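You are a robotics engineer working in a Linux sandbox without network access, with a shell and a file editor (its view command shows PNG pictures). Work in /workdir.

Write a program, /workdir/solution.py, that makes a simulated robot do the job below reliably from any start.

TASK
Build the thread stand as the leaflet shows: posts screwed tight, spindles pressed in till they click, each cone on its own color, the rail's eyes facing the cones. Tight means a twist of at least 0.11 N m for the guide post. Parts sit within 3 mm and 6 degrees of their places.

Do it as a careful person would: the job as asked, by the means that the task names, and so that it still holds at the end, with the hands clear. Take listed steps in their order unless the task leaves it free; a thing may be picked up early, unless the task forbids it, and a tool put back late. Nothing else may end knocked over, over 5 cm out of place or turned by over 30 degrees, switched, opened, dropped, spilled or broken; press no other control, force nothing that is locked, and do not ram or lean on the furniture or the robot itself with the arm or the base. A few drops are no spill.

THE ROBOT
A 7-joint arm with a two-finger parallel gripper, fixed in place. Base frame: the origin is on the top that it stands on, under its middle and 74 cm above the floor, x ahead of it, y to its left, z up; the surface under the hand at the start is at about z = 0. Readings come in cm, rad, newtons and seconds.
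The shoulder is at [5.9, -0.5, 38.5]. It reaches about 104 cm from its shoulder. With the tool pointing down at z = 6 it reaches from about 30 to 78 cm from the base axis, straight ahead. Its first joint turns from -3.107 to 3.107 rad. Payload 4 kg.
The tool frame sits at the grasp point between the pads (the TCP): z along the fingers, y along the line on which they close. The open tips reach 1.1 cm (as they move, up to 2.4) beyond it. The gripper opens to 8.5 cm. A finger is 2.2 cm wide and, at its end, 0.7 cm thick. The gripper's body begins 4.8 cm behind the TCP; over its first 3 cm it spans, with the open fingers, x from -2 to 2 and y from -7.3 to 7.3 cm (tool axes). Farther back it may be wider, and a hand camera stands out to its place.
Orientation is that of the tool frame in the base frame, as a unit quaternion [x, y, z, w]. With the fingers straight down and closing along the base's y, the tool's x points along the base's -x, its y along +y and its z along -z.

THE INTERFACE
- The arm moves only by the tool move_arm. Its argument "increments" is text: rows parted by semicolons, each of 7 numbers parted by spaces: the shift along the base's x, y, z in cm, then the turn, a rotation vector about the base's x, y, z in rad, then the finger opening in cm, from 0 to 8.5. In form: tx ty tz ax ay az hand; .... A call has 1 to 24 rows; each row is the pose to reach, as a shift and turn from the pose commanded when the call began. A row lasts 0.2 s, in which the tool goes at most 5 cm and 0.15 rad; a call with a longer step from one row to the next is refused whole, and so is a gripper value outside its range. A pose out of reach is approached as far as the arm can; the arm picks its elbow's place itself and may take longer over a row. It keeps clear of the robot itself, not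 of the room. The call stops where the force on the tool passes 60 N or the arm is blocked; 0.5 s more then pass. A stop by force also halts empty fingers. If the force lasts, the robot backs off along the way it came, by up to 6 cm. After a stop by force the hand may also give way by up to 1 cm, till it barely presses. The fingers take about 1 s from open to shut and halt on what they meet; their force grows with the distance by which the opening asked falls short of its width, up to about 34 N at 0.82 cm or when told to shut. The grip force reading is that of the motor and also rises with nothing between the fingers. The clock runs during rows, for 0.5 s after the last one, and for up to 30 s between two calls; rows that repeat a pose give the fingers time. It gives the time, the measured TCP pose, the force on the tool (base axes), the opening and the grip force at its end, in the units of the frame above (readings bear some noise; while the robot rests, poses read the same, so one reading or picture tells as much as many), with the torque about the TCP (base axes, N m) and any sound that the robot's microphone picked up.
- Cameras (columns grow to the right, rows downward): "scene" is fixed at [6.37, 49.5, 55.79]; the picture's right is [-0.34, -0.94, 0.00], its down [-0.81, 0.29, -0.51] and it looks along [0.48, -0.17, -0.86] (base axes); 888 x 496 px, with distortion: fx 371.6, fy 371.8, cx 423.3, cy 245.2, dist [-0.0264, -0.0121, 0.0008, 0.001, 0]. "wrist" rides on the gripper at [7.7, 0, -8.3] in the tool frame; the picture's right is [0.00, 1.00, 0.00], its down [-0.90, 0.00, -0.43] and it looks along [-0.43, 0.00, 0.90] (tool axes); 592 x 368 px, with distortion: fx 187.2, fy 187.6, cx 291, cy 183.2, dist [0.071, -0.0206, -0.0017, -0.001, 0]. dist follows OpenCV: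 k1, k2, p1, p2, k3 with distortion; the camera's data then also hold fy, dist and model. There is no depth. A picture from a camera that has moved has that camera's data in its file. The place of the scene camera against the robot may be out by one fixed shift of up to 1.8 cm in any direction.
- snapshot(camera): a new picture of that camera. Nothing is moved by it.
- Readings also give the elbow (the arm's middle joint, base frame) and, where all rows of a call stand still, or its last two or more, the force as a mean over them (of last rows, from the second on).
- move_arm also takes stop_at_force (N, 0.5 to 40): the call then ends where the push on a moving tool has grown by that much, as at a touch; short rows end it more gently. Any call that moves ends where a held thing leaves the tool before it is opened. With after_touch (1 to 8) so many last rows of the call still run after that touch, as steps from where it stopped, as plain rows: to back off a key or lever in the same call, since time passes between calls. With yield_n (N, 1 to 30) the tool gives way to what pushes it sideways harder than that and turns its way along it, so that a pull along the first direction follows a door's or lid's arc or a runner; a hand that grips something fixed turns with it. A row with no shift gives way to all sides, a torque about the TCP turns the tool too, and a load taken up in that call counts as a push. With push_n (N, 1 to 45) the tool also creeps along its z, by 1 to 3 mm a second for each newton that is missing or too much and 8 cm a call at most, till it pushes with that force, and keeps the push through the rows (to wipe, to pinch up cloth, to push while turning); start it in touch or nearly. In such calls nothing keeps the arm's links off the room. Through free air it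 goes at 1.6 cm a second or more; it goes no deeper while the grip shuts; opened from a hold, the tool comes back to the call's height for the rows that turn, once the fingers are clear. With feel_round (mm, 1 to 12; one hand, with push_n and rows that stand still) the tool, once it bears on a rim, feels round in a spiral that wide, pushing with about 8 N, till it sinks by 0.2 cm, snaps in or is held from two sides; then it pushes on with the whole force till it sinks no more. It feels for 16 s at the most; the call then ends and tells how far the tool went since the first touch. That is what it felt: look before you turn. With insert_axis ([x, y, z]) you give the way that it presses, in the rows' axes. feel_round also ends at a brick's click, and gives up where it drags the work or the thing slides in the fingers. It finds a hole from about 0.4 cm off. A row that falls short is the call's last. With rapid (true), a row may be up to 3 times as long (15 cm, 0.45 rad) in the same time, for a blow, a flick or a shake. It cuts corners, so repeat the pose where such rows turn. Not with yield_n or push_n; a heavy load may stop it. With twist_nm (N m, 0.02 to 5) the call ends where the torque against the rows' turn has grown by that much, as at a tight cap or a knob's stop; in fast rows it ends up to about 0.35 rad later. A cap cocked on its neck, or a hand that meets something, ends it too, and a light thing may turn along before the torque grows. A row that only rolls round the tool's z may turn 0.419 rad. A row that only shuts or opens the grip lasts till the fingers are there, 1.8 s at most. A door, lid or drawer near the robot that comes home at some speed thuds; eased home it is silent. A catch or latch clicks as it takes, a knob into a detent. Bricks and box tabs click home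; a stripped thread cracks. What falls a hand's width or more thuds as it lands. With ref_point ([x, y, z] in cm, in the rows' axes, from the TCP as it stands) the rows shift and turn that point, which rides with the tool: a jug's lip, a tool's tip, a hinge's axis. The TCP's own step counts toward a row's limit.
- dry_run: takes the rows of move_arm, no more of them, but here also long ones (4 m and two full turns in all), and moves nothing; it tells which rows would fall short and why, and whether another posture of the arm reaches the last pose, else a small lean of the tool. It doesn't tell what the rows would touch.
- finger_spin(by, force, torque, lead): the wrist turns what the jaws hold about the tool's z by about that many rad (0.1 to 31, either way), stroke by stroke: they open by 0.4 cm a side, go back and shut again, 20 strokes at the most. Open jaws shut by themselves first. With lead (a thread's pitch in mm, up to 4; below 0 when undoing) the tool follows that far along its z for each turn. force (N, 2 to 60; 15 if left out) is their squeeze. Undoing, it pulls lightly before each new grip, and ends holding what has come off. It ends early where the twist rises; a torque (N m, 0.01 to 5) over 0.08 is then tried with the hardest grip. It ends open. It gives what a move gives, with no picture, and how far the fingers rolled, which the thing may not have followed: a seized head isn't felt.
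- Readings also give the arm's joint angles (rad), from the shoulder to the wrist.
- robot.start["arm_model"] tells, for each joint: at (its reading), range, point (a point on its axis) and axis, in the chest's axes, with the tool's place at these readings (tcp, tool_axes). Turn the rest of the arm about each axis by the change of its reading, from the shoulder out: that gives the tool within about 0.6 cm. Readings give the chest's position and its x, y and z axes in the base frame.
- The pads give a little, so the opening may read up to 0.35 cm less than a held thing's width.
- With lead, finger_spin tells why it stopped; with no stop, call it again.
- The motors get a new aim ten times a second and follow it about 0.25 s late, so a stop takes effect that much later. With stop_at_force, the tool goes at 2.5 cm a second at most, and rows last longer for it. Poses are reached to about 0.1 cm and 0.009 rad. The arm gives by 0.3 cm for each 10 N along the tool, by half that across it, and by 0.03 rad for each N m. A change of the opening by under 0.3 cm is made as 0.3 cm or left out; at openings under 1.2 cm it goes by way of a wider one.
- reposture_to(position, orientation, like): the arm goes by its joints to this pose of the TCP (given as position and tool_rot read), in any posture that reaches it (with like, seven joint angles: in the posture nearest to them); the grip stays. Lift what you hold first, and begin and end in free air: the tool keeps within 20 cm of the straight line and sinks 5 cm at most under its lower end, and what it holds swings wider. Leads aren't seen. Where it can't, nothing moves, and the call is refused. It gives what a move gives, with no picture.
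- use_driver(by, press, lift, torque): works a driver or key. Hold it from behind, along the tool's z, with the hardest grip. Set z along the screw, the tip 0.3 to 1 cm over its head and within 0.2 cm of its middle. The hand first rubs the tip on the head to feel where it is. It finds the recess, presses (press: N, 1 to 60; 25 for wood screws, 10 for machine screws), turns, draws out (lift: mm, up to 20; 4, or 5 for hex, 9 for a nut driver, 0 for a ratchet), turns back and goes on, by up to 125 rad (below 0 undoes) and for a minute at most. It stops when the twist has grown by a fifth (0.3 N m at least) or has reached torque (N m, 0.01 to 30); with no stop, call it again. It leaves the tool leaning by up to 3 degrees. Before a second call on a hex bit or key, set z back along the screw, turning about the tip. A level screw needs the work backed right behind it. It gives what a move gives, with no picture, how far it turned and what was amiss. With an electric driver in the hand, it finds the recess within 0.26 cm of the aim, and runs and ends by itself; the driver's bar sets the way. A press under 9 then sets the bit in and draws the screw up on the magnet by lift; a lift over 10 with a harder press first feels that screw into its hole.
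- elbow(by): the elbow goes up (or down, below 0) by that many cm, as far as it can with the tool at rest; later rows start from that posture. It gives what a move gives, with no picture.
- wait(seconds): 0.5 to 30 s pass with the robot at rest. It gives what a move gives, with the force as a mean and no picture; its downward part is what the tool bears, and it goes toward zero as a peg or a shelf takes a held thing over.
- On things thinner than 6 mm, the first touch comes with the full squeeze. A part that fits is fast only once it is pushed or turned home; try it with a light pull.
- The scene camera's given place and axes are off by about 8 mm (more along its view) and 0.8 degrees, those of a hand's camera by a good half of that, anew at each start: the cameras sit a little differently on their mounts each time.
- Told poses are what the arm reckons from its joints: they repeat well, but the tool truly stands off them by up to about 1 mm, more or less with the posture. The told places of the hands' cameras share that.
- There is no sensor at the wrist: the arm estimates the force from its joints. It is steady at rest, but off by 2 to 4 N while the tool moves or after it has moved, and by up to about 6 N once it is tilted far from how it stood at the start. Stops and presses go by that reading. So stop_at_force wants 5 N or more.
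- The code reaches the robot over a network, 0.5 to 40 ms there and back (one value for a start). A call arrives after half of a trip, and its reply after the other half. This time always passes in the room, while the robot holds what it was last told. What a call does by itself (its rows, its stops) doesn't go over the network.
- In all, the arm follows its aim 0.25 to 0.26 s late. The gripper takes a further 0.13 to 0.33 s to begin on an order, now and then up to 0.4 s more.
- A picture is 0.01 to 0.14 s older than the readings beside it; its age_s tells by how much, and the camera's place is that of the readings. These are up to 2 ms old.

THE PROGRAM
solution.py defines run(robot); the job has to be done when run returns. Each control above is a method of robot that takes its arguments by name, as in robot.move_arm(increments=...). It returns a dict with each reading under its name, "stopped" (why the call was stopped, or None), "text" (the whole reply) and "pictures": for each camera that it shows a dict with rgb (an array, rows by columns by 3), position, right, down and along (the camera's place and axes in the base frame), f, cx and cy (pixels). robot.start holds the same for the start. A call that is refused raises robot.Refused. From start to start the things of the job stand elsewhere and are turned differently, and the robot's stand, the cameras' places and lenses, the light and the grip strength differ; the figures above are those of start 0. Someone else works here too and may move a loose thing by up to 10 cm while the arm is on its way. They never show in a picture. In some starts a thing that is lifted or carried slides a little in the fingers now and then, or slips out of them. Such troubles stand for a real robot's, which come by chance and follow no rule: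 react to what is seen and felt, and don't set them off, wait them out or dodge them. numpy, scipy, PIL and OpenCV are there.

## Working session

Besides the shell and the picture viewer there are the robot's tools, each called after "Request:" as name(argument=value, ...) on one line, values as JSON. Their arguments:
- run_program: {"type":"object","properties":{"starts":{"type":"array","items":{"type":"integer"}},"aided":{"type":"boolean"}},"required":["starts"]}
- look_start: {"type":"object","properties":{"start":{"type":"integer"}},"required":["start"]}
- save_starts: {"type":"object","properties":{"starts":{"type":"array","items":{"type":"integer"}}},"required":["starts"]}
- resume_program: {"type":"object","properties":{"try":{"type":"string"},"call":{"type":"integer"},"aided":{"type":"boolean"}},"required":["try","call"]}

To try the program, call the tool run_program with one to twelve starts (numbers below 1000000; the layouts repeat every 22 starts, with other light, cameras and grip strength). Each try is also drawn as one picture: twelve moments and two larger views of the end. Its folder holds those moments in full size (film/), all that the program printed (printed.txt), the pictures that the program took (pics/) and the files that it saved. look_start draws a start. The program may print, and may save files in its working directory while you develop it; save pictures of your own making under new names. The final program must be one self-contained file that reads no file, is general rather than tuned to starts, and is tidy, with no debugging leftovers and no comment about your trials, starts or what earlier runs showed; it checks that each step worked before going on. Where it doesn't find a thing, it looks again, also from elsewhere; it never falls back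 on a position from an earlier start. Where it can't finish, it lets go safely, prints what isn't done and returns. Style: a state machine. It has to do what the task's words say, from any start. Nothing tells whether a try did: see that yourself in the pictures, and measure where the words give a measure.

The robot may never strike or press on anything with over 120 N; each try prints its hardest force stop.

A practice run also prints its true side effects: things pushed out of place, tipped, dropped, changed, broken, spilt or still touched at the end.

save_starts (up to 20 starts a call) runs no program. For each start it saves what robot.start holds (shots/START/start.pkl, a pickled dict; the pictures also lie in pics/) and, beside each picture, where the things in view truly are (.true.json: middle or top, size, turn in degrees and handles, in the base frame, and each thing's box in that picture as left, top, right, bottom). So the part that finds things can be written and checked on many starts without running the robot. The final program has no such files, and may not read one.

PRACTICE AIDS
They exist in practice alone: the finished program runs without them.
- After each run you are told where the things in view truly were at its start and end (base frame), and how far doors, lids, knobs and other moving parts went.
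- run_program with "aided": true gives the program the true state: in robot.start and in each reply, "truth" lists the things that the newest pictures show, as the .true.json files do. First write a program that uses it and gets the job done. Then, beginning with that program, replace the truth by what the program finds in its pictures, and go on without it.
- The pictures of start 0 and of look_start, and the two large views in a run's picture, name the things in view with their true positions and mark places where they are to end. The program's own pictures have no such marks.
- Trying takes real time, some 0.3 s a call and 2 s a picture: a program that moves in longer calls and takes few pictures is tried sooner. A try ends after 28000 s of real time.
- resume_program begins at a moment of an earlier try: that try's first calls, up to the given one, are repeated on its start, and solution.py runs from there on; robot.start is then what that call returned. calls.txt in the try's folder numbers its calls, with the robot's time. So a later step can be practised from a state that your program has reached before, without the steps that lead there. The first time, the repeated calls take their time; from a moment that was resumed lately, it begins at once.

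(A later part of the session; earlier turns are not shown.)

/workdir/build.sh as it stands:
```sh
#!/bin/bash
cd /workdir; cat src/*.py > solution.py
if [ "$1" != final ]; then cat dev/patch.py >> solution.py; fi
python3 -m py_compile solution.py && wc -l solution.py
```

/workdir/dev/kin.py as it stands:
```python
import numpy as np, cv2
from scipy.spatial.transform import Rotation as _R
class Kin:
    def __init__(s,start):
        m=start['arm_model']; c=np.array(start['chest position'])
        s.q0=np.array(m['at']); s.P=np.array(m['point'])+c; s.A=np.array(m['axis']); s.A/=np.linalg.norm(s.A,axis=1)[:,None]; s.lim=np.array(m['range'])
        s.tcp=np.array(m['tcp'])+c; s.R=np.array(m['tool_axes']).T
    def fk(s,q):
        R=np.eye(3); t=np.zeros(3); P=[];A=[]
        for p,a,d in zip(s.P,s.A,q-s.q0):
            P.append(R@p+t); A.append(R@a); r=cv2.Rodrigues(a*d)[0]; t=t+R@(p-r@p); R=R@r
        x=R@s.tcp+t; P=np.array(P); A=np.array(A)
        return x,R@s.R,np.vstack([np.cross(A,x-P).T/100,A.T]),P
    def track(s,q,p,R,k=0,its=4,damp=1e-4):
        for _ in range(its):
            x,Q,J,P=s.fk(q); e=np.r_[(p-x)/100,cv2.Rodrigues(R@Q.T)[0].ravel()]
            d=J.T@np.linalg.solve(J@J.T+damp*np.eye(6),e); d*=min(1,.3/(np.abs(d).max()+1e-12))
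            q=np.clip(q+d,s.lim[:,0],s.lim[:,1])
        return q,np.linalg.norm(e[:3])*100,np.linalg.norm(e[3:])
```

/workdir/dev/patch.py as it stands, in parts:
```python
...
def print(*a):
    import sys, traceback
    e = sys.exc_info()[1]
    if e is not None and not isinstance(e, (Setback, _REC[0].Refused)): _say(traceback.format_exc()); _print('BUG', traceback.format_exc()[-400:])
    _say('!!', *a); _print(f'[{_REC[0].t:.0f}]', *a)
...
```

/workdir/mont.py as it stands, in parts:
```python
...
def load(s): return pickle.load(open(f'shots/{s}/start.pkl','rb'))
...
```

```bash
cd /workdir; export OMP_NUM_THREADS=1; (SLIDE=0.3 timeout 570 python3 dev/mock.py all 3 0.25 > /tmp/m0.txt 2>&1) & (SLIDE=1 timeout 570 python3 dev/mock.py all 2 0.7 > /tmp/m1.txt 2>&1); wait; grep -E "RESULT|BUG" /tmp/m0.txt | cut -c1-300; grep -E "RESULT|BUG" /tmp/m1.txt | cut -c1-80; grep real /tmp/m0.txt | cut -c1-100
```

```text
RESULT 0 3 FAIL 1 the yellow cone on its spindle gap (-0.36, 'spindle', 177) dry 59 q6 0.21 ['slip spindle lying z4.6']
RESULT 1 3 OK gap (-0.8, 'pink cone', 153) dry 48 q6 0.40 ['slip pink cone lying z3.6']
RESULT 2 3 OK gap (0.07, 'pink cone', 317) dry 56 q6 0.21 ['slip yellow cone lying z2.3', 'slip rail lying z3.2']
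RESULT 8 3 OK gap (0.18, 'ground', 273) dry 46 q6 0.39 ['slip spindle lying z3.1', 'slide spindle 1.8', 'slide blue cone 1.3']
RESULT 12 3 OK gap (0.03, 'spindle', 78) dry 41 q6 0.37 ['slide guide post 1.7', 'slip guide post lying z3.6', 'slide yellow cone 1.4']
RESULT 15 3 OK gap (-0.17, 'spindle', 210) dry 58 q6 0.44 ['slip spindle lying z2.0', 'slide pink cone 2.1', 'slip yellow cone up z6.0']
RESULT 17 3 OK gap (0.09, 'ground', 315) dry 54 q6 0.22 ['slip guide post lying z3.6', 'slide spindle 2.8']
RESULT 18 3 OK gap (0.05, 'ground', 312) dry 59 q6 0.36 ['slip spindle lying z3.4', 'slip rail lying z2.0']
RESULT 23 3 OK gap (-1.13, 'rail', 405) dry 82 q6 0.21 ['slip guide post lying z4.8', 'slip spindle up z6.9', 'slip spindle lying z4.5', 'slide spindle 3.0', 'slip pink cone up z6.0', 'slide pincushion 0.8', 'slip rail lying z2.0']
RESULT 26 3 OK gap (0.25, 'ground', 192) dry 65 q6 0.21 ['slip guide post lying z4.8', 'slip spindle lying z3.1', 'slip pink cone lying z3.6', 'slip pincushion lying z3.5']
RESULT 31 3 OK gap (0.07, 'ground', 231) dry 39 q6 0.40 ['slide blue cone 1.4', 'slip rail lying z2.0']
RESULT 33 3 OK gap (0.13, 'ground', 295) dry 89 q6 0.21 ['slip guide post lying z3.6', 'slide guide post 2.4', 'slip spindle lying z3.9', 'slip spindle lying z2.0', 'slip pink cone up z6.0', 'slide blue cone 1.4', 'slide rail 0.8']
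RESULT 0 2 OK gap (-0.5, 'spindle', 140) dry 34 q6 0.35 ['slide guide post 0.7',
RESULT 1 2 OK gap (0.0, 'spindle', 179) dry 43 q6 0.39 ['slide guide post 1.5', 
RESULT 2 2 OK gap (-0.36, 'spindle', 139) dry 42 q6 0.40 ['slide guide post 1.1'
RESULT 8 2 OK gap (0.23, 'ground', 211) dry 35 q6 0.43 ['slide guide post 2.3', 
RESULT 12 2 OK gap (0.36, 'ground', 214) dry 35 q6 0.44 ['slide guide post 2.0',
RESULT 15 2 OK gap (-0.29, 'spindle', 156) dry 40 q6 0.45 ['slide spindle 1.6', 
RESULT 17 2 OK gap (-0.43, 'spindle', 158) dry 42 q6 0.22 ['slide guide post 2.8
RESULT 18 2 OK gap (0.19, 'ground', 240) dry 40 q6 0.44 ['slide guide post 2.6',
RESULT 23 2 OK gap (-0.1, 'spindle', 194) dry 43 q6 0.40 ['slide guide post 2.6'
RESULT 26 2 OK gap (-0.5, 'spindle', 157) dry 35 q6 0.38 ['slide guide post 1.7'
RESULT 31 2 OK gap (-0.5, 'spindle', 154) dry 39 q6 0.40 ['slide guide post 2.5'
RESULT 33 2 OK gap (-0.12, 'spindle', 141) dry 43 q6 0.41 ['slide guide post 1.0
real 23s cpu 23s calls 351 robot 667 {'snapshot': 0, 'dry_run': 0, 'move_arm': 2, 'elbow': 0, 'finge
real 14s cpu 37s calls 293 robot 600 {'snapshot': 0, 'dry_run': 0, 'move_arm': 2, 'elbow': 0, 'finge
real 33s cpu 70s calls 337 robot 661 {'snapshot': 0, 'dry_run': 0, 'move_arm': 2, 'finger_spin': 0, 
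real 13s cpu 83s calls 292 robot 591 {'snapshot': 0, 'dry_run': 0, 'move_arm': 2, 'elbow': 0, 'finge
real 9s cpu 92s calls 268 robot 564 {'snapshot': 0, 'dry_run': 0, 'move_arm': 1, 'elbow': 0, 'finger
real 14s cpu 106s calls 344 robot 640 {'snapshot': 0, 'dry_run': 0, 'move_arm': 2, 'finger_spin': 0,
real 17s cpu 122s calls 334 robot 652 {'snapshot': 0, 'dry_run': 0, 'move_arm': 2, 'finger_spin': 0,
real 16s cpu 138s calls 354 robot 664 {'snapshot': 0, 'dry_run': 0, 'move_arm': 2, 'finger_spin': 0,
real 25s cpu 163s calls 471 robot 797 {'snapshot': 0, 'dry_run': 0, 'move_arm': 3, 'elbow': 0, 'fing
real 14s cpu 177s calls 386 robot 697 {'snapshot': 0, 'dry_run': 0, 'move_arm': 2, 'elbow': 0, 'fing
real 8s cpu 185s calls 250 robot 537 {'snapshot': 0, 'dry_run': 0, 'move_arm': 1, 'finger_spin': 0, 
real 33s cpu 217s calls 499 robot 825 {'snapshot': 0, 'dry_run': 0, 'move_arm': 3, 'elbow': 0, 'fing
```

```bash
cd /workdir; grep -n -A12 "layout 0 " /tmp/m0.txt | cut -c1-250; grep -n -B2 -A45 "make_plan.*yellow" /tmp/mock_0_3.txt | cut -c1-170 | tail -70; echo; grep -n -E "#1(4[5-9]|5[0-9]) |WORLD" /tmp/mock_1_3.txt | cut -c1-170; echo;  grep -n -E "#(39[0-9]|40[0-9]|41[0-9]) |WORLD" /tmp/mock_23_3.txt | cut -c1-170
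```

```text
1:--- layout 0 seed 3
2-guide@186 guide@325 spind@349 [360] carry: the spindle slipped out of the fingers
3-[369] make_plan: there is no way to grip the spindle
4-spind@402 [411] make_plan: there is no way to grip the spindle
5-spind@528 pink@550 yello@571 blue@599 pincu@626 rail@663 [667] The thread stand is built.
6-real 23s cpu 23s calls 351 robot 667 {'snapshot': 0, 'dry_run': 0, 'move_arm': 2, 'elbow': 0, 'finger_spin': 0}
7-RESULT 0 3 FAIL 1 the yellow cone on its spindle gap (-0.36, 'spindle', 177) dry 59 q6 0.21 ['slip spindle lying z4.6']
8---- layout 1 seed 3
9-guide@183 guide@322 spind@347 spind@372 spind@394 [426] carry: the pink cone slipped out of the fingers
10-pink@491 yello@515 blue@537 pincu@560 rail@596 [600] The thread stand is built.
11-real 14s cpu 37s calls 293 robot 600 {'snapshot': 0, 'dry_run': 0, 'move_arm': 2, 'elbow': 0, 'finger_spin': 0}
12-RESULT 1 3 OK gap (-0.8, 'pink cone', 153) dry 48 q6 0.40 ['slip pink cone lying z3.6']
13---- layout 2 seed 3
264-== accept #262 t=550 pink cone q=[-0.1  1.9  0.8  0.6 -1.8]
265-== choose #262 t=550 pink cone q=[-0.1  1.9  0.8  0.6 -1.8]
266:== make_plan #262 t=550 yellow cone q=[-0.1  1.9  0.8  0.6 -1.8]
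267-   plan roll -68 tilt 0 hold [0.  0.  6.3] -> seated True [31.06 41.95  3.74] roll -89 tilt 0
268-== approach #262 t=550 yellow cone q=[-0.1  1.9  0.8  0.6 -1.8]
269-   base True [31.11 42.    3.74] -36.50 []
270-   measure #266 yellow cone q=0.80 at [12.79 56.79  5.96] err [-0.01 -0.02  0.09] tilt 0.1/0
271-== grip #266 t=553 yellow cone q=[-0.4  1.3  0.4  1.  -1.5]
272-   #268 move_a {'stop_a': 12} [np.float64(12.79), np.float64(56.85), np.float64(7.59)] F [0, 0, 0] w 6.37   
273-== carry #269 t=558 yellow cone q=[-0.4  1.4  0.5  0.8 -1.5]
274-== align #272 t=563 yellow cone q=[-0.3  1.7  0.2  0.8 -1.8]
275-   held #273 q=0.70 slid [ 0.1   0.23 -0.01] [-0. -0.  0.] at [31.12 41.83 17.2 ] err [-0.   -0.17  0.05] tilt 0.0/0
276-   base True [31.07 41.99  3.74] -36.50 []
277-== sink #274 t=564 yellow cone q=[-0.3  1.7  0.3  0.8 -1.8]
278-   #275 move_a {'stop_a': 9} [np.float64(31.13), np.float64(42.26), np.float64(10.14)] F [0, 0, 0] w 4.55 the force on the tool changed  
279-   sunk -> release h=0.11 off [0.01 0.03]
280-== release #275 t=569 yellow cone q=[-0.2  1.7  0.3  0.6 -1.8]
281-== verify #278 t=571 yellow cone q=[-0.3  1.7  0.3  0.8 -1.8]
282-   base True [31.08 42.01  3.74] -36.50 []
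283-   measure #278 yellow cone q=0.80 at [31.08 42.19  8.43] err [-0.03 -0.04 -0.01] tilt 0.0/0
284-   seated True off [-0.1   0.15]
285-== choose #278 t=571 yellow cone q=[-0.3  1.7  0.3  0.8 -1.8]
286-== accept #278 t=571 yellow cone q=[-0.3  1.7  0.3  0.8 -1.8]
287-== choose #278 t=571 yellow cone q=[-0.3  1.7  0.3  0.8 -1.8]
288-== make_plan #278 t=571 blue cone q=[-0.3  1.7  0.3  0.8 -1.8]
289-   plan roll -44 tilt 0 hold [0.  0.  6.3] -> seated True [37.68 37.13  3.74] roll -50 tilt 0
290-== approach #278 t=571 blue cone q=[-0.3  1.7  0.3  0.8 -1.8]
291-   base False [31.08 42.01  3.74] -36.50 []
292-   measure #283 blue cone q=0.80 at [ 7.41 66.28  5.87] err [ 0.03 -0.01 -0.06] tilt 0.1/0
293-== grip #283 t=578 blue cone q=[-0.6  0.9  0.5  1.3 -1. ]
294-   #285 move_a {'stop_a': 12} [np.float64(7.36), np.float64(66.22), np.float64(7.48)] F [0, 0, 0] w 6.37   
295-== carry #286 t=583 blue cone q=[-0.5  0.9  0.6  1.1 -1. ]
296-== align #290 t=591 blue cone q=[-0.4  1.7  0.4  0.9 -1.2]
297-   held #291 q=0.70 slid [ 0.07 -0.13  0.03] [ 0.  0. -0.] at [37.74 37.24 17.24] err [ 0.08  0.12 -0.06] tilt 0.0/0
298-   base True [31.11 41.92  3.74] -36.50 []
299-== sink #292 t=592 blue cone q=[-0.4  1.7  0.4  0.8 -1.2]
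300-   #293 move_a {'stop_a': 9} [np.float64(37.63), np.float64(36.9), np.float64(10.01)] F [0, 0, 0] w 4.55 the force on the tool changed  
301-   sunk -> release h=-0.06 off [-0.01 -0.01]
302-== release #293 t=597 blue cone q=[-0.4  1.7  0.5  0.6 -1.3]
303-== verify #296 t=599 blue cone q=[-0.4  1.7  0.4  0.8 -1.2]
304-   base True [31.05 41.95  3.74] -36.50 []
305-   measure #296 blue cone q=0.80 at [37.63 36.86  8.41] err [ 0.01 -0.03 -0.03] tilt 0.0/0
306-   seated True off [ 0.11 -0.18]
307-== choose #296 t=599 blue cone q=[-0.4  1.7  0.4  0.8 -1.2]
308-== accept #296 t=599 blue cone q=[-0.4  1.7  0.4  0.8 -1.2]
309-== choose #296 t=599 blue cone q=[-0.4  1.7  0.4  0.8 -1.2]
310-== make_plan #296 t=599 pincushion q=[-0.4  1.7  0.4  0.8 -1.2]
311-   plan roll -45 tilt 10 hold [-0.   -0.    3.25] -> seated True [44.33 32.75  3.74] roll -107 tilt 10

162:   measure #145 pink cone q=0.80 at [ 1.65 76.9   2.24] err [-0.03 -0.04 -0.02] tilt 94.8/95 yaw 133.9/None
163:== grip #145 t=414 pink cone q=[-0.4  0.7  0.2  0.9  0.8]
164:   #147 move_a {'stop_a': 12} [np.float64(0.54), np.float64(78.04), np.float64(2.51)] F [0, 0, 0] w 6.37   
165:== carry #148 t=418 pink cone q=[-0.4  0.5  0.2  0.9  0.8]
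166:   WORLD slip pink cone lying z3.6 [21.29 56.1   3.59]
167:   #152 move_a {} [np.float64(23.44), np.float64(60.98), np.float64(5.63)] F [0, 0, 0] w 0 the held thing left the tool  
169:== recover #152 t=426 pink cone q=[ 0.6  0.9 -0.3  1.2 -1.8]
170:== let_down #152 t=426 pink cone q=[ 0.6  0.9 -0.3  1.2 -1.8]
171:== inspect #154 t=428 pink cone q=[ 0.6  0.9 -0.3  1.2 -1.8]

59:   WORLD slip guide post lying z4.8 [50.22 32.48  4.8 ]
160:   WORLD slip spindle up z6.9 [61.17 17.43  6.85]
205:   WORLD slip spindle lying z4.5 [46.01 39.18  4.55]
294:   WORLD slip pink cone up z6.0 [13.29 73.15  6.  ]
407:   WORLD slip rail lying z2.0 [44.3  48.21  1.95]
414:   measure #396 rail q=0.10 at [47.68 50.56  1.3 ] err [ 2.53  1.72 -0.65] tilt 90.0/90 yaw -44.7/None
416:   measure #399 rail q=0.80 at [45.2  48.87  1.9 ] err [ 0.05  0.03 -0.05] tilt 90.0/90 yaw 126.4/None
417:== choose #399 t=719 rail q=[-0.4  1.6  0.9  0.8  1.4]
418:== make_plan #399 t=719 rail q=[-0.4  1.6  0.9  0.8  1.4]
420:== approach #399 t=719 rail q=[-0.4  1.6  0.9  0.8  1.4]
422:   measure #403 rail q=0.80 at [45.14 48.89  1.97] err [-0.    0.06  0.02] tilt 90.0/90 yaw 126.4/None
423:== grip #403 t=724 rail q=[-0.4  1.   0.4  1.   1. ]
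424:   #405 move_a {'stop_a': 12} [np.float64(39.53), np.float64(54.65), np.float64(3.87)] F [0, 0, 0] w 4.2   
426:== recover #406 t=728 rail q=[-0.3  1.   0.4  1.   1. ]
427:== let_down #406 t=728 rail q=[-0.3  1.   0.4  1.   1. ]
428:== inspect #408 t=730 rail q=[-0.3  1.   0.4  1.   1. ]
430:   measure #415 rail q=0.80 at [45.09 48.87  1.96] err [-0.06  0.03  0.01] tilt 90.0/90 yaw 126.4/None
431:   measure #418 rail q=0.80 at [45.18 48.81  1.94] err [ 0.03 -0.03 -0.01] tilt 90.0/90 yaw 126.4/None
432:== choose #418 t=738 rail q=[-0.3  1.3  0.8  1.   1.2]
433:== make_plan #418 t=738 rail q=[-0.3  1.3  0.8  1.   1.2]
435:== approach #418 t=738 rail q=[-0.3  1.3  0.8  1.   1.2]
```

```bash
cd /workdir; cat > dev/ends.py <<'EOF'
"""true end places of the parts against the base: python3 dev/ends.py 019"""
import sys,glob,pickle,numpy as np
np.set_printoptions(suppress=True,precision=2,linewidth=200)
for d in sorted(glob.glob(f'/workdir/runs/{sys.argv[1]}_start*')):
    L=pickle.load(open(d+'/log.pkl','rb'))
    T=[l[2]['truth'] for l in L if l[0]=='snapshot'][-2:]
    T={(t['name'],tuple(t['centre'])):t for tt in T for t in tt}.values()
    posts=[np.array(t['centre']) for t in T if t['name']=='guide post']
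    b=[t for t in T if 'base' in t['name']][0]
    cush=[np.array(t['centre']) for t in T if 'pincu' in t['name']][0]
    posts.sort(key=lambda p:-np.linalg.norm(p-cush)); x=(posts[-1]-posts[0])[:2]; x/=np.linalg.norm(x); y=np.array([-x[1],x[0]])
    o=(posts[0]+posts[-1])[:2]/2-7.02*y
    loc=lambda t:np.r_[(np.array(t['centre'][:2])-o)@np.array([x,y]).T,t['centre'][2]]
    out=[]
    for t in sorted(T,key=lambda t:(t['name'],loc(t)[0])):
        p=loc(t)
        if t['name'] in('quilting cone','cone spindle'): p[0]-=8.21*round(p[0]/8.21)
        elif 'pincu' in t['name']: p[:2]-=[16.15,.5]
        elif 'rail' in t['name']: p[1]-=7.02-1.05
        elif 'post' in t['name']: out.append(f"post z{p[2]}"); continue
        else: continue
        out.append(f"{t['name'].split()[-1][:4]} {p[0]:+.2f} {p[1]:+.2f} z{p[2]:.1f} t{t['tilt']}")
    print(d.split('/')[-1],' | '.join(out))
EOF
python3 dev/ends.py 019
```

```text
019_start1 spin -0.05 +0.03 z6.8 t0 | spin -0.05 -0.05 z6.8 t0 | spin -0.06 +0.00 z6.8 t0 | post z11.9 | post z11.9 | cone -0.12 +0.11 z8.6 t0 | cone +0.02 +0.02 z8.6 t0 | cone +0.01 +0.07 z8.6 t0 | pinc -0.06 -0.01 z6.0 t0 | rail +0.04 -0.01 z19.1 t0
019_start10 spin +0.04 -0.03 z6.8 t0 | spin +0.04 +0.06 z6.8 t0 | spin -0.04 +0.07 z6.8 t0 | post z11.9 | post z11.9 | cone -0.03 -0.10 z8.6 t0 | cone +0.04 +0.20 z8.6 t0 | cone -0.04 +0.07 z8.6 t0 | pinc -0.07 +0.08 z6.0 t0 | rail -0.02 +0.02 z19.1 t0
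019_start11 spin -0.03 -0.01 z6.8 t0 | spin -0.06 +0.01 z6.8 t0 | spin -0.00 -0.02 z6.8 t0 | post z11.9 | post z11.9 | cone +0.02 +0.08 z8.6 t0 | cone +0.08 +0.04 z8.6 t0 | cone -0.00 -0.02 z8.6 t0 | pinc -0.02 +0.03 z6.0 t0 | rail -0.03 +0.06 z19.1 t0
019_start12 spin -0.03 +0.04 z6.8 t0 | spin +0.04 +0.06 z6.8 t0 | spin -0.04 +0.07 z6.8 t0 | post z11.9 | post z11.9 | cone +0.04 +0.11 z8.6 t0 | cone -0.03 -0.02 z8.6 t0 | cone +0.03 +0.14 z8.6 t0 | pinc -0.06 -0.07 z6.0 t0 | rail -0.02 +0.02 z19.1 t0
019_start13 spin -0.01 +0.05 z6.8 t0 | spin -0.01 +0.05 z6.8 t0 | spin -0.02 +0.05 z6.8 t0 | post z11.9 | post z11.9 | cone +0.13 +0.05 z8.6 t0 | cone -0.01 +0.05 z8.6 t0 | cone -0.02 +0.05 z8.6 t0 | pinc -0.03 -0.02 z6.0 t0 | rail +0.09 +0.02 z19.1 t0
019_start2 spin -0.03 +0.04 z6.8 t0 | spin +0.04 +0.06 z6.8 t0 | spin -0.04 +0.07 z6.8 t0 | post z11.9 | post z11.9 | cone +0.11 +0.18 z8.6 t0 | cone +0.04 +0.06 z8.6 t0 | cone -0.04 +0.07 z8.6 t0 | pinc -0.07 +0.22 z6.0 t0 | rail -0.02 +0.02 z19.1 t0
019_start3 spin -0.06 +0.02 z6.8 t0 | spin -0.07 +0.02 z6.8 t0 | spin -0.01 -0.05 z6.8 t0 | post z11.9 | post z11.9 | cone -0.13 +0.09 z8.6 t0 | cone +0.00 +0.09 z8.6 t0 | cone -0.01 +0.09 z8.6 t0 | pinc -0.03 +0.01 z6.0 t0 | rail -0.07 -0.01 z19.1 t0
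019_start4 spin +0.01 +0.02 z6.8 t0 | spin +0.00 +0.02 z6.8 t0 | spin -0.01 +0.02 z6.8 t0 | post z11.9 | post z11.9 | cone -0.13 +0.16 z8.6 t0 | cone +0.00 +0.02 z8.6 t0 | cone +0.06 +0.09 z8.6 t0 | pinc +0.04 +0.01 z6.0 t0 | rail -0.00 -0.01 z19.1 t0
019_start5 spin +0.06 +0.10 z6.8 t0 | spin -0.02 +0.09 z6.8 t0 | spin +0.04 +0.08 z6.8 t0 | post z11.9 | post z11.9 | cone -0.16 +0.03 z8.6 t0 | cone +0.05 +0.02 z8.6 t0 | cone +0.04 +0.08 z8.6 t0 | pinc +0.02 +0.06 z6.0 t0 | rail +0.01 -0.01 z19.1 t0
019_start7 spin +0.03 +0.05 z6.8 t0 | spin +0.03 +0.02 z6.8 t0 | spin +0.02 -0.01 z6.8 t0 | post z11.9 | post z11.9 | cone +0.03 +0.05 z8.6 t0 | cone +0.03 +0.02 z8.6 t0 | cone +0.16 -0.01 z8.6 t0 | pinc -0.01 +0.03 z6.0 t0 | rail +0.09 -0.01 z19.1 t0
019_start8 spin -0.02 +0.13 z6.8 t0 | spin -0.03 +0.02 z6.8 t0 | spin -0.03 +0.05 z6.8 t0 | post z11.9 | post z11.9 | cone -0.02 +0.13 z8.6 t0 | cone -0.10 +0.09 z8.6 t0 | cone -0.03 +0.05 z8.6 t0 | pinc +0.02 -0.07 z6.0 t0 | rail -0.01 +0.06 z19.1 t0
019_start9 spin -0.06 +0.02 z6.8 t0 | spin -0.07 +0.02 z6.8 t0 | spin -0.08 +0.02 z6.8 t0 | post z11.9 | post z11.9 | cone +0.01 +0.09 z8.6 t0 | cone +0.00 +0.09 z8.6 t0 | cone -0.01 -0.05 z8.6 t0 | pinc -0.10 -0.06 z6.0 t0 | rail -0.14 -0.08 z19.1 t0
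```

```bash
cd /workdir; ./build.sh
```

```text
2033 solution.py
```

Request:
run_program(starts=[44,50,58,59,60,61,62,63,64,65,45,49], aided=true)

```text
start 44: the program ran to its end; ended at 680 s after 274 calls; force stops 0; side effects: none; picture: runs/020_start44/film.png
truly, at the start (base frame, cm): thread stand base middle [35.4, 42.0, 3.2], turned -37.0 degrees; quilting cone middle [33.7, 74.4, 6.0], turned -74.0 degrees; quilting cone middle [13.0, 56.8, 6.0], turned 27.0 degrees; quilting cone middle [7.6, 66.3, 6.0], turned 170.0 degrees; thread guide rail middle [57.1, 48.7, 2.0], turned -81.0 degrees; round pincushion middle [13.7, 75.7, 3.4], turned -57.0 degrees; cone spindle middle [63.4, 36.6, 5.6], turned -44.0 degrees; cone spindle middle [58.3, 31.2, 5.6], turned -44.0 degrees; cone spindle middle [53.1, 25.8, 5.6], turned -44.0 degrees; guide post middle [65.8, 26.1, 9.3], turned -44.0 degrees; guide post middle [59.6, 19.6, 9.3], turned -44.0 degrees; thread stand leaflet middle [14.3, 29.1, 13.3], turned 132.0 degrees; thread stand project board middle [41.2, 49.6, 1.4], turned 136.0 degrees; red cloth weight middle [26.5, -14.2, 5.0], turned -45.0 degrees
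truly, at the end (base frame, cm): thread stand base middle [35.4, 42.0, 3.2], turned -37.0 degrees; quilting cone middle [24.7, 46.9, 8.6], turned -59.0 degrees; quilting cone middle [31.3, 41.9, 8.6], turned 15.0 degrees; quilting cone middle [37.8, 36.9, 8.6], turned 125.0 degrees; thread guide rail middle [34.8, 46.7, 19.1], turned -37.0 degrees; round pincushion middle [44.5, 32.6, 6.0], turned -26.0 degrees; cone spindle middle [24.7, 46.9, 6.8], turned 1.0 degrees; guide post middle [43.6, 41.4, 11.9], turned -19.0 degrees; guide post middle [27.3, 53.7, 11.9], turned 3.0 degrees; thread stand leaflet middle [14.3, 29.1, 13.3], turned 132.0 degrees; thread stand project board middle [41.3, 49.6, 1.4], turned 136.0 degrees
guide@233 [252] carry: the arm was stopped on its way
guide@416 spind@445 [459] carry: the spindle slipped out of the fingers
spind@495 spind@525 pink@553 yello@580 blue@610 pincu@638 rail@674 [680] The thread stand is built.
real 2737s cpu 60s calls 274 robot 680 {'snapshot': 62, 'dry_run': 79, 'move_arm': 1078, 'finger_spin': 1299, 'elbow': 4}

start 50: the program ran to its end; ended at 673 s after 280 calls; force stops 0; side effects: none; picture: runs/020_start50/film.png
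truly, at the start (base frame, cm): thread stand base middle [42.8, 38.2, 3.2], turned -41.0 degrees; quilting cone middle [17.9, 52.1, 6.0], turned -163.0 degrees; quilting cone middle [24.6, 60.5, 6.0], turned 70.0 degrees; quilting cone middle [40.3, 59.1, 6.0], turned 38.0 degrees; thread guide rail middle [58.2, 48.8, 2.0], turned 106.0 degrees; round pincushion middle [24.7, 75.1, 3.4], turned -166.0 degrees; cone spindle middle [67.5, 30.8, 5.6], turned -45.0 degrees; cone spindle middle [62.2, 25.5, 5.6], turned -45.0 degrees; cone spindle middle [56.9, 20.2, 5.6], turned -45.0 degrees; guide post middle [69.6, 20.2, 9.3], turned -45.0 degrees; guide post middle [63.3, 13.8, 9.3], turned -45.0 degrees; thread stand leaflet middle [16.8, 25.9, 13.3], turned 142.0 degrees; thread stand project board middle [45.6, 44.2, 1.4], turned 135.0 degrees
truly, at the end (base frame, cm): thread stand base middle [42.8, 38.2, 3.2], turned -41.0 degrees; quilting cone middle [32.5, 43.8, 8.6], turned -175.0 degrees; quilting cone middle [38.6, 38.4, 8.6], turned 9.0 degrees; quilting cone middle [44.8, 33.1, 8.6], turned 22.0 degrees; thread guide rail middle [42.6, 43.0, 19.1], turned -41.0 degrees; round pincushion middle [51.2, 28.3, 6.0], turned 60.0 degrees; guide post middle [35.6, 50.5, 11.9], turned 0.0 degrees; guide post middle [51.0, 37.1, 11.9], turned -9.0 degrees; thread stand project board middle [45.6, 44.2, 1.4], turned 135.0 degrees; thread stand leaflet middle [16.8, 25.9, 13.3], turned 142.0 degrees
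guide@225 guide@382 spind@410 spind@438 spind@470 pink@494 yello@518 blue@543 pincu@576 [603] carry: the rail slipped out of the fingers
[632] carry: the rail slipped out of the fingers
rail@668 [673] The thread stand is built.
real 2649s cpu 63s calls 280 robot 673 {'snapshot': 64, 'dry_run': 81, 'move_arm': 953, 'finger_spin': 1320, 'elbow': 7}

start 58: the program ran to its end; ended at 620 s after 234 calls; force stops 0; side effects: none; picture: runs/020_start58/film.png
truly, at the start (base frame, cm): thread stand base middle [40.9, 36.8, 3.2], turned 129.0 degrees; quilting cone middle [15.0, 64.5, 6.0], turned -73.0 degrees; quilting cone middle [24.5, 55.9, 6.0], turned 168.0 degrees; quilting cone middle [18.8, 82.3, 6.0], turned 24.0 degrees; thread guide rail middle [49.6, 51.0, 2.0], turned 135.0 degrees; round pincushion middle [22.7, 68.0, 3.4], turned -128.0 degrees; cone spindle middle [63.2, 29.3, 5.6], turned -45.0 degrees; cone spindle middle [57.9, 24.0, 5.6], turned -45.0 degrees; cone spindle middle [52.5, 18.8, 5.6], turned -45.0 degrees; guide post middle [65.2, 18.7, 9.3], turned -45.0 degrees; guide post middle [58.8, 12.3, 9.3], turned -45.0 degrees; dress form middle [50.9, -43.8, 42.4], turned to -0.0 degrees (shut 0.0, open 360.0); red cloth weight middle [22.9, -17.7, 5.0], turned -45.0 degrees; folded baby t-shirt middle [20.7, -20.0, 3.0], turned -44.0 degrees
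truly, at the end (base frame, cm): thread stand base middle [40.9, 36.8, 3.2], turned 129.0 degrees; quilting cone middle [49.9, 29.3, 8.6], turned -118.0 degrees; quilting cone middle [44.9, 35.7, 8.6], turned 123.0 degrees; quilting cone middle [39.8, 42.2, 8.6], turned 82.0 degrees; thread guide rail middle [40.2, 32.0, 19.1], turned 129.0 degrees; round pincushion middle [34.5, 48.0, 6.0], turned -142.0 degrees; guide post middle [33.0, 39.3, 11.9], turned 0.0 degrees; guide post middle [45.8, 23.4, 11.9], turned -30.0 degrees; thread stand project board middle [41.4, 42.9, 1.4], turned 135.0 degrees; thread stand leaflet middle [13.6, 22.0, 13.3], turned 136.0 degrees
truly, parts that move: dress form turns from 0 (shut) to 360 (open) degrees: -0 at the start, -0 to -0 on the way, -0 at the end
guide@219 guide@375 spind@402 spind@430 spind@468 pink@498 yello@523 blue@552 pincu@576 rail@615 [620] The thread stand is built.
real 2521s cpu 65s calls 234 robot 620 {'snapshot': 57, 'dry_run': 69, 'move_arm': 914, 'finger_spin': 1229, 'elbow': 6}

start 59: the program ran to its end; ended at 671 s after 273 calls; force stops 0; side effects: none; picture: runs/020_start59/film.png
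truly, at the start (base frame, cm): thread stand base middle [46.1, 40.0, 3.2], turned 122.0 degrees; quilting cone middle [30.5, 66.2, 6.0], turned -156.0 degrees; quilting cone middle [19.6, 48.0, 6.0], turned -173.0 degrees; quilting cone middle [34.0, 80.7, 6.0], turned -126.0 degrees; thread guide rail middle [49.5, 61.6, 2.0], turned -46.0 degrees; round pincushion middle [13.3, 63.6, 3.4], turned -163.0 degrees; cone spindle middle [67.5, 30.8, 5.6], turned -45.0 degrees; cone spindle middle [62.2, 25.5, 5.6], turned -45.0 degrees; cone spindle middle [56.9, 20.2, 5.6], turned -45.0 degrees; guide post middle [69.6, 20.2, 9.3], turned -45.0 degrees; guide post middle [63.3, 13.8, 9.3], turned -45.0 degrees; thread stand leaflet middle [16.8, 26.9, 13.3], turned 134.0 degrees; thread stand project board middle [45.6, 44.2, 1.4], turned 135.0 degrees
truly, at the end (base frame, cm): thread stand base middle [46.1, 40.0, 3.2], turned 122.0 degrees; quilting cone middle [54.3, 31.8, 8.6], turned 174.0 degrees; quilting cone middle [50.1, 38.6, 8.6], turned 141.0 degrees; quilting cone middle [45.5, 45.5, 8.6], turned -81.0 degrees; thread guide rail middle [44.9, 35.3, 19.1], turned 122.0 degrees; round pincushion middle [40.8, 52.0, 6.0], turned 168.0 degrees; cone spindle middle [54.3, 31.7, 6.8], turned -30.0 degrees; guide post middle [38.6, 43.4, 11.9], turned -17.0 degrees; guide post middle [49.5, 26.2, 11.9], turned -28.0 degrees; thread stand project board middle [45.6, 44.2, 1.4], turned 135.0 degrees; thread stand leaflet middle [16.8, 26.9, 13.3], turned 134.0 degrees
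guide@216 [220] approach: there is no free way for the hand
[223] inspect: there is no place to look from
guide@404 spind@432 spind@457 spind@481 pink@508 yello@535 blue@562 pincu@588 rail@664 [671] The thread stand is built.
real 2667s cpu 78s calls 273 robot 671 {'snapshot': 60, 'dry_run': 71, 'move_arm': 954, 'finger_spin': 1332, 'elbow': 10}

start 60: the program ran to its end; ended at 665 s after 285 calls; force stops 0; side effects: none; picture: runs/020_start60/film.png
truly, at the start (base frame, cm): thread stand base middle [37.7, 40.2, 3.2], turned 135.0 degrees; quilting cone middle [16.2, 77.4, 6.0], turned -70.0 degrees; quilting cone middle [33.9, 60.4, 6.0], turned 36.0 degrees; quilting cone middle [10.0, 59.6, 6.0], turned -8.0 degrees; thread guide rail middle [40.5, 66.7, 2.0], turned 137.0 degrees; round pincushion middle [21.8, 57.8, 3.4], turned -76.0 degrees; cone spindle middle [62.8, 29.9, 5.6], turned -45.0 degrees; cone spindle middle [57.5, 24.6, 5.6], turned -45.0 degrees; cone spindle middle [52.2, 19.3, 5.6], turned -45.0 degrees; guide post middle [64.9, 19.3, 9.3], turned -45.0 degrees; guide post middle [58.6, 12.9, 9.3], turned -45.0 degrees; thread stand leaflet middle [16.7, 20.7, 13.3], turned 136.0 degrees; thread stand project board middle [40.9, 43.4, 1.4], turned 135.0 degrees
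truly, at the end (base frame, cm): thread stand base middle [37.7, 40.2, 3.2], turned 135.0 degrees; quilting cone middle [47.6, 33.8, 8.6], turned 171.0 degrees; quilting cone middle [41.8, 39.7, 8.6], turned 21.0 degrees; quilting cone middle [36.0, 45.4, 8.6], turned -38.0 degrees; thread guide rail middle [37.5, 35.4, 19.1], turned 135.0 degrees; round pincushion middle [30.1, 50.8, 6.0], turned -76.0 degrees; guide post middle [29.7, 41.9, 11.9], turned 0.0 degrees; guide post middle [44.1, 27.5, 11.9], turned -30.0 degrees; thread stand project board middle [40.9, 43.4, 1.4], turned 135.0 degrees; thread stand leaflet middle [16.7, 20.7, 13.3], turned 136.0 degrees
guide@214 guide@364 spind@403 spind@431 spind@455 pink@484 yello@512 blue@540 pincu@561 [619] carry: the rail slipped out of the fingers
rail@660 [665] The thread stand is built.
real 2638s cpu 65s calls 285 robot 665 {'snapshot': 69, 'dry_run': 75, 'move_arm': 1012, 'finger_spin': 1230, 'elbow': 10}

start 61: the program ran to its end; ended at 711 s after 301 calls; force stops 0; side effects: none; picture: runs/020_start61/film.png
truly, at the start (base frame, cm): thread stand base middle [43.3, 37.1, 3.2], turned 148.0 degrees; quilting cone middle [28.9, 74.8, 6.0], turned 70.0 degrees; quilting cone middle [17.1, 53.5, 6.0], turned -26.0 degrees; quilting cone middle [42.3, 69.7, 6.0], turned -125.0 degrees; thread guide rail middle [61.3, 49.3, 2.0], turned 150.0 degrees; round pincushion middle [14.5, 80.6, 2.2], turned -133.0 degrees; cone spindle middle [67.5, 30.8, 5.6], turned -45.0 degrees; cone spindle middle [62.2, 25.5, 5.6], turned -45.0 degrees; cone spindle middle [56.9, 20.2, 5.6], turned -45.0 degrees; guide post middle [69.6, 20.2, 9.3], turned -45.0 degrees; guide post middle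 [63.3, 13.8, 9.3], turned -45.0 degrees; thread stand leaflet middle [18.4, 23.3, 13.3], turned 139.0 degrees; thread stand project board middle [45.6, 44.2, 1.4], turned 135.0 degrees
truly, at the end (base frame, cm): thread stand base middle [43.3, 37.1, 3.2], turned 148.0 degrees; quilting cone middle [54.4, 33.0, 8.6], turned -35.0 degrees; quilting cone middle [47.4, 37.5, 8.6], turned -56.0 degrees; quilting cone middle [40.5, 41.9, 8.6], turned -50.0 degrees; thread guide rail middle [44.3, 32.4, 19.1], turned 148.0 degrees; round pincushion middle [33.5, 45.6, 6.0], turned 51.0 degrees; guide post middle [35.1, 37.0, 11.9], turned -15.0 degrees; guide post middle [52.3, 26.0, 11.9], turned -29.0 degrees; thread stand project board middle [45.6, 44.2, 1.4], turned 135.0 degrees; thread stand leaflet middle [18.4, 23.3, 13.3], turned 139.0 degrees
guide@216 guide@366 spind@395 spind@422 spind@447 pink@476 yello@508 blue@537 pincu@635 rail@706 [711] The thread stand is built.
real 2728s cpu 74s calls 301 robot 711 {'snapshot': 72, 'dry_run': 80, 'move_arm': 1087, 'finger_spin': 1226, 'elbow': 9}

start 62: the program ran to its end; ended at 664 s after 274 calls; force stops 0; side effects: none; picture: runs/020_start62/film.png
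truly, at the start (base frame, cm): thread stand base middle [45.9, 38.4, 3.2], turned 136.0 degrees; quilting cone middle [55.3, 57.7, 6.0], turned 137.0 degrees; quilting cone middle [17.3, 58.5, 6.0], turned 115.0 degrees; quilting cone middle [43.1, 68.6, 6.0], turned -152.0 degrees; thread guide rail middle [44.7, 22.3, 2.0], turned -46.0 degrees; round pincushion middle [43.2, 58.0, 3.4], turned -133.0 degrees; cone spindle middle [71.2, 28.6, 5.6], turned -44.0 degrees; cone spindle middle [66.0, 23.2, 5.6], turned -44.0 degrees; cone spindle middle [60.7, 17.8, 5.6], turned -44.0 degrees; guide post middle [73.5, 18.0, 9.3], turned -44.0 degrees; guide post middle [67.2, 11.5, 9.3], turned -44.0 degrees; thread stand leaflet middle [21.3, 24.6, 13.3], turned 136.0 degrees
truly, at the end (base frame, cm): thread stand base middle [45.9, 38.4, 3.2], turned 136.0 degrees; quilting cone middle [55.9, 32.2, 8.6], turned 62.0 degrees; quilting cone middle [49.9, 37.9, 8.6], turned 85.0 degrees; quilting cone middle [44.1, 43.6, 8.6], turned -93.0 degrees; thread guide rail middle [45.9, 33.5, 19.1], turned 136.0 degrees; round pincushion middle [38.0, 48.6, 6.0], turned -133.0 degrees; guide post middle [37.8, 39.9, 11.9], turned 1.0 degrees; guide post middle [52.5, 25.7, 11.9], turned -28.0 degrees; thread stand project board middle [49.0, 41.6, 1.4], turned 136.0 degrees; thread stand leaflet middle [21.3, 24.6, 13.3], turned 136.0 degrees
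guide@223 guide@371 spind@410 spind@438 spind@464 pink@490 yello@518 blue@546 pincu@566 [580] make_plan: there is no way to grip the rail
rail@659 [664] The thread stand is built.
real 2620s cpu 67s calls 274 robot 664 {'snapshot': 64, 'dry_run': 74, 'move_arm': 1001, 'finger_spin': 1248, 'elbow': 3}

start 63: the program ran to its end; ended at 640 s after 255 calls; force stops 0; side effects: none; picture: runs/020_start63/film.png
truly, at the start (base frame, cm): thread stand base middle [35.6, 42.9, 3.2], turned 118.0 degrees; quilting cone middle [28.5, 77.2, 6.0], turned -116.0 degrees; quilting cone middle [9.3, 50.9, 6.0], turned -102.0 degrees; quilting cone middle [12.1, 73.8, 6.0], turned -177.0 degrees; thread guide rail middle [39.7, 63.7, 2.0], turned -29.0 degrees; round pincushion middle [16.8, 67.5, 3.4], turned 21.0 degrees; cone spindle middle [56.9, 34.3, 5.6], turned -45.0 degrees; cone spindle middle [51.6, 29.0, 5.6], turned -45.0 degrees; cone spindle middle [46.3, 23.7, 5.6], turned -45.0 degrees; guide post middle [59.0, 23.7, 9.3], turned -45.0 degrees; guide post middle [52.7, 17.3, 9.3], turned -45.0 degrees; thread stand project board middle [35.0, 47.7, 1.4], turned 135.0 degrees; thread stand leaflet middle [10.0, 23.7, 13.3], turned 138.0 degrees
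truly, at the end (base frame, cm): thread stand base middle [35.6, 42.9, 3.2], turned 118.0 degrees; quilting cone middle [43.3, 33.9, 8.6], turned 124.0 degrees; quilting cone middle [39.3, 41.1, 8.6], turned -148.0 degrees; quilting cone middle [35.5, 48.4, 8.6], turned -42.0 degrees; thread guide rail middle [34.1, 38.4, 19.1], turned 118.0 degrees; round pincushion middle [31.4, 55.2, 6.0], turned 6.0 degrees; cone spindle middle [43.2, 33.9, 6.8], turned -30.0 degrees; guide post middle [28.4, 46.8, 11.9], turned 3.0 degrees; guide post middle [38.0, 28.8, 11.9], turned -29.0 degrees; thread stand project board middle [35.0, 47.7, 1.4], turned 135.0 degrees; thread stand leaflet middle [10.0, 23.7, 13.3], turned 138.0 degrees
guide@213 guide@370 spind@398 spind@425 spind@450 pink@478 [495] grip: the fingers closed on 0.0 cm, not on the yellow cone
yello@535 blue@571 pincu@595 rail@635 [640] The thread stand is built.
real 2581s cpu 65s calls 255 robot 640 {'snapshot': 59, 'dry_run': 65, 'move_arm': 932, 'finger_spin': 1294, 'elbow': 16}

start 64: the program ran to its end; ended at 606 s after 243 calls; force stops 0; side effects: none; picture: runs/020_start64/film.png
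truly, at the start (base frame, cm): thread stand base middle [41.8, 41.9, 3.2], turned 135.0 degrees; quilting cone middle [42.5, 69.3, 6.0], turned 120.0 degrees; quilting cone middle [14.3, 65.5, 6.0], turned 42.0 degrees; quilting cone middle [17.1, 54.7, 6.0], turned 176.0 degrees; thread guide rail middle [61.7, 43.8, 2.0], turned -45.0 degrees; round pincushion middle [21.5, 77.4, 3.4], turned -137.0 degrees; cone spindle middle [67.0, 31.7, 5.6], turned -45.0 degrees; cone spindle middle [61.7, 26.3, 5.6], turned -45.0 degrees; cone spindle middle [56.4, 21.0, 5.6], turned -45.0 degrees; guide post middle [69.1, 21.0, 9.3], turned -45.0 degrees; guide post middle [62.8, 14.7, 9.3], turned -45.0 degrees; thread stand leaflet middle [20.2, 20.6, 13.3], turned 130.0 degrees; thread stand project board middle [45.0, 45.0, 1.4], turned 135.0 degrees
truly, at the end (base frame, cm): thread stand base middle [41.8, 41.9, 3.2], turned 135.0 degrees; quilting cone middle [51.7, 35.5, 8.6], turned 30.0 degrees; quilting cone middle [45.9, 41.3, 8.6], turned 12.0 degrees; quilting cone middle [40.1, 47.0, 8.6], turned 145.0 degrees; thread guide rail middle [41.8, 37.0, 19.1], turned 135.0 degrees; round pincushion middle [34.1, 52.2, 6.0], turned -148.0 degrees; cone spindle middle [51.8, 35.5, 6.8], turned -30.0 degrees; guide post middle [33.8, 43.5, 11.9], turned 0.0 degrees; guide post middle [48.2, 29.1, 11.9], turned -29.0 degrees; thread stand project board middle [45.0, 45.0, 1.4], turned 135.0 degrees; thread stand leaflet middle [20.2, 20.6, 13.3], turned 130.0 degrees
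guide@214 guide@362 spind@392 spind@421 spind@446 pink@472 yello@504 blue@530 [535] the pincushion is not seen where it was
pincu@562 rail@601 [606] The thread stand is built.
real 2431s cpu 59s calls 243 robot 606 {'snapshot': 58, 'dry_run': 67, 'move_arm': 909, 'finger_spin': 1209, 'elbow': 4}

start 65: the program ran to its end; ended at 624 s after 242 calls; force stops 0; side effects: none; picture: runs/020_start65/film.png
truly, at the start (base frame, cm): thread stand base middle [31.8, 44.5, 3.2], turned 135.0 degrees; quilting cone middle [23.4, 82.0, 6.0], turned 144.0 degrees; quilting cone middle [5.7, 64.7, 6.0], turned 71.0 degrees; quilting cone middle [13.2, 71.7, 6.0], turned -51.0 degrees; thread guide rail middle [44.7, 53.8, 2.0], turned -30.0 degrees; round pincushion middle [28.8, 66.7, 3.4], turned 88.0 degrees; cone spindle middle [56.9, 34.3, 5.6], turned -45.0 degrees; cone spindle middle [51.6, 29.0, 5.6], turned -45.0 degrees; cone spindle middle [46.3, 23.7, 5.6], turned -45.0 degrees; guide post middle [59.0, 23.7, 9.3], turned -45.0 degrees; guide post middle [52.7, 17.3, 9.3], turned -45.0 degrees; thread stand leaflet middle [15.3, 20.6, 13.3], turned 134.0 degrees; yellow baby t-shirt middle [-33.4, 32.1, 3.6], its own corners (two of the hem, then the upper outer ends) [[-29.0, 31.1, 0.5], [-34.7, 25.5, 0.6], [-39.4, 38.9, 0.5], [-25.9, 35.2, 0.6]], the middle of its top edge [-30.8, 37.1, 1.0], 23% lying open; shallow basket middle [-32.9, 32.2, 3.0], turned -45.0 degrees; thread stand project board middle [35.0, 47.7, 1.4], turned 135.0 degrees
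truly, at the end (base frame, cm): thread stand base middle [33.3, 39.1, 3.2], turned 125.0 degrees; quilting cone middle [41.9, 31.4, 8.6], turned -165.0 degrees; quilting cone middle [37.2, 37.7, 8.6], turned 36.0 degrees; quilting cone middle [32.4, 44.6, 8.6], turned -65.0 degrees; thread guide rail middle [32.4, 34.4, 19.1], turned 126.0 degrees; round pincushion middle [27.4, 50.7, 6.0], turned 91.0 degrees; cone spindle middle [42.0, 31.2, 6.8], turned -39.0 degrees; guide post middle [25.6, 42.1, 11.9], turned -8.0 degrees; guide post middle [37.4, 25.5, 11.9], turned -38.0 degrees; thread stand project board middle [35.0, 47.7, 1.4], turned 135.0 degrees; thread stand leaflet middle [15.3, 20.6, 13.3], turned 134.0 degrees
guide@214 guide@367 spind@397 spind@424 spind@449 pink@476 [501] the yellow cone has slid in the fingers, or the base has moved
[502] the yellow cone has slid in the fingers, or the base has moved
yello@514 blue@540 pincu@577 rail@618 [624] The thread stand is built.
real 2553s cpu 60s calls 242 robot 624 {'snapshot': 60, 'dry_run': 75, 'move_arm': 967, 'finger_spin': 1218, 'elbow': 4}

start 45: the program ran to its end; ended at 828 s after 397 calls; force stops 1, the hardest at 60 N; side effects: none; picture: runs/020_start45/film.png
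truly, at the start (base frame, cm): thread stand base middle [37.4, 40.6, 3.2], turned 135.0 degrees; quilting cone middle [1.7, 77.0, 2.2], turned 31.0 degrees; quilting cone middle [9.7, 60.2, 6.0], turned -157.0 degrees; quilting cone middle [32.9, 73.3, 6.0], turned 85.0 degrees; thread guide rail middle [48.6, 51.9, 2.0], turned 135.0 degrees; round pincushion middle [20.1, 80.4, 3.4], turned 100.0 degrees; cone spindle middle [62.5, 30.4, 5.6], turned -45.0 degrees; cone spindle middle [57.2, 25.1, 5.6], turned -45.0 degrees; cone spindle middle [52.0, 19.8, 5.6], turned -45.0 degrees; guide post middle [64.7, 19.8, 9.3], turned -45.0 degrees; guide post middle [58.4, 13.4, 9.3], turned -45.0 degrees; thread stand leaflet middle [12.2, 23.1, 13.3], turned 125.0 degrees; thread stand project board middle [40.5, 43.8, 1.4], turned 135.0 degrees
truly, at the end (base frame, cm): thread stand base middle [37.3, 40.5, 3.2], turned 135.0 degrees; quilting cone middle [47.3, 34.1, 8.6], turned -94.0 degrees; quilting cone middle [41.4, 39.9, 8.6], turned 173.0 degrees; quilting cone middle [35.5, 45.8, 8.6], turned 129.0 degrees; thread guide rail middle [37.2, 35.8, 19.1], turned 135.0 degrees; round pincushion middle [29.6, 51.0, 6.0], turned -81.0 degrees; guide post middle [29.3, 42.2, 11.9], turned 125.0 degrees; guide post middle [43.8, 27.8, 11.9], turned -28.0 degrees; thread stand project board middle [40.5, 43.8, 1.4], turned 135.0 degrees; thread stand leaflet middle [12.2, 23.1, 13.3], turned 125.0 degrees
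guide@214 [231] carry: the guide post slipped out of the fingers
guide@441 spind@469 spind@497 spind@522 [553] carry: the arm was stopped on its way
pink@636 yello@664 blue@691 [708] carry: the pincushion slipped out of the fingers
pincu@761 [786] carry: the rail slipped out of the fingers
rail@823 [828] The thread stand is built.
real 2913s cpu 88s calls 397 robot 828 {'snapshot': 92, 'dry_run': 90, 'move_arm': 1375, 'finger_spin': 1099, 'elbow': 18}

start 49: the program ran to its end; ended at 618 s after 239 calls; force stops 0; side effects: none; picture: runs/020_start49/film.png
truly, at the start (base frame, cm): thread stand base middle [40.4, 43.0, 3.2], turned 135.0 degrees; quilting cone middle [21.9, 84.9, 6.0], turned -129.0 degrees; quilting cone middle [19.2, 48.0, 6.0], turned 109.0 degrees; quilting cone middle [36.1, 72.3, 6.0], turned -151.0 degrees; thread guide rail middle [51.8, 54.2, 2.0], turned 135.0 degrees; round pincushion middle [44.6, 70.8, 3.4], turned 144.0 degrees; cone spindle middle [65.4, 32.6, 5.6], turned -45.0 degrees; cone spindle middle [60.1, 27.3, 5.6], turned -45.0 degrees; cone spindle middle [54.7, 22.0, 5.6], turned -45.0 degrees; guide post middle [67.5, 22.0, 9.3], turned -45.0 degrees; guide post middle [61.0, 15.6, 9.3], turned -45.0 degrees; thread stand project board middle [43.6, 46.2, 1.4], turned 135.0 degrees; thread stand leaflet middle [14.4, 28.8, 13.3], turned 129.0 degrees
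truly, at the end (base frame, cm): thread stand base middle [40.3, 43.0, 3.2], turned 135.0 degrees; quilting cone middle [50.3, 36.5, 8.6], turned 95.0 degrees; quilting cone middle [44.4, 42.4, 8.6], turned 78.0 degrees; quilting cone middle [38.6, 48.3, 8.6], turned -91.0 degrees; thread guide rail middle [40.2, 38.2, 19.1], turned 134.0 degrees; round pincushion middle [32.8, 53.4, 6.0], turned 105.0 degrees; cone spindle middle [50.2, 36.5, 6.8], turned -30.0 degrees; guide post middle [32.3, 44.7, 11.9], turned -1.0 degrees; guide post middle [46.6, 30.2, 11.9], turned -30.0 degrees; thread stand project board middle [43.6, 46.2, 1.4], turned 135.0 degrees; thread stand leaflet middle [14.4, 28.8, 13.3], turned 129.0 degrees
guide@215 guide@365 spind@395 spind@423 spind@447 pink@478 yello@507 blue@537 pincu@580 rail@613 [618] The thread stand is built.
real 2571s cpu 64s calls 239 robot 618 {'snapshot': 58, 'dry_run': 64, 'move_arm': 968, 'finger_spin': 1244, 'elbow': 11}
```

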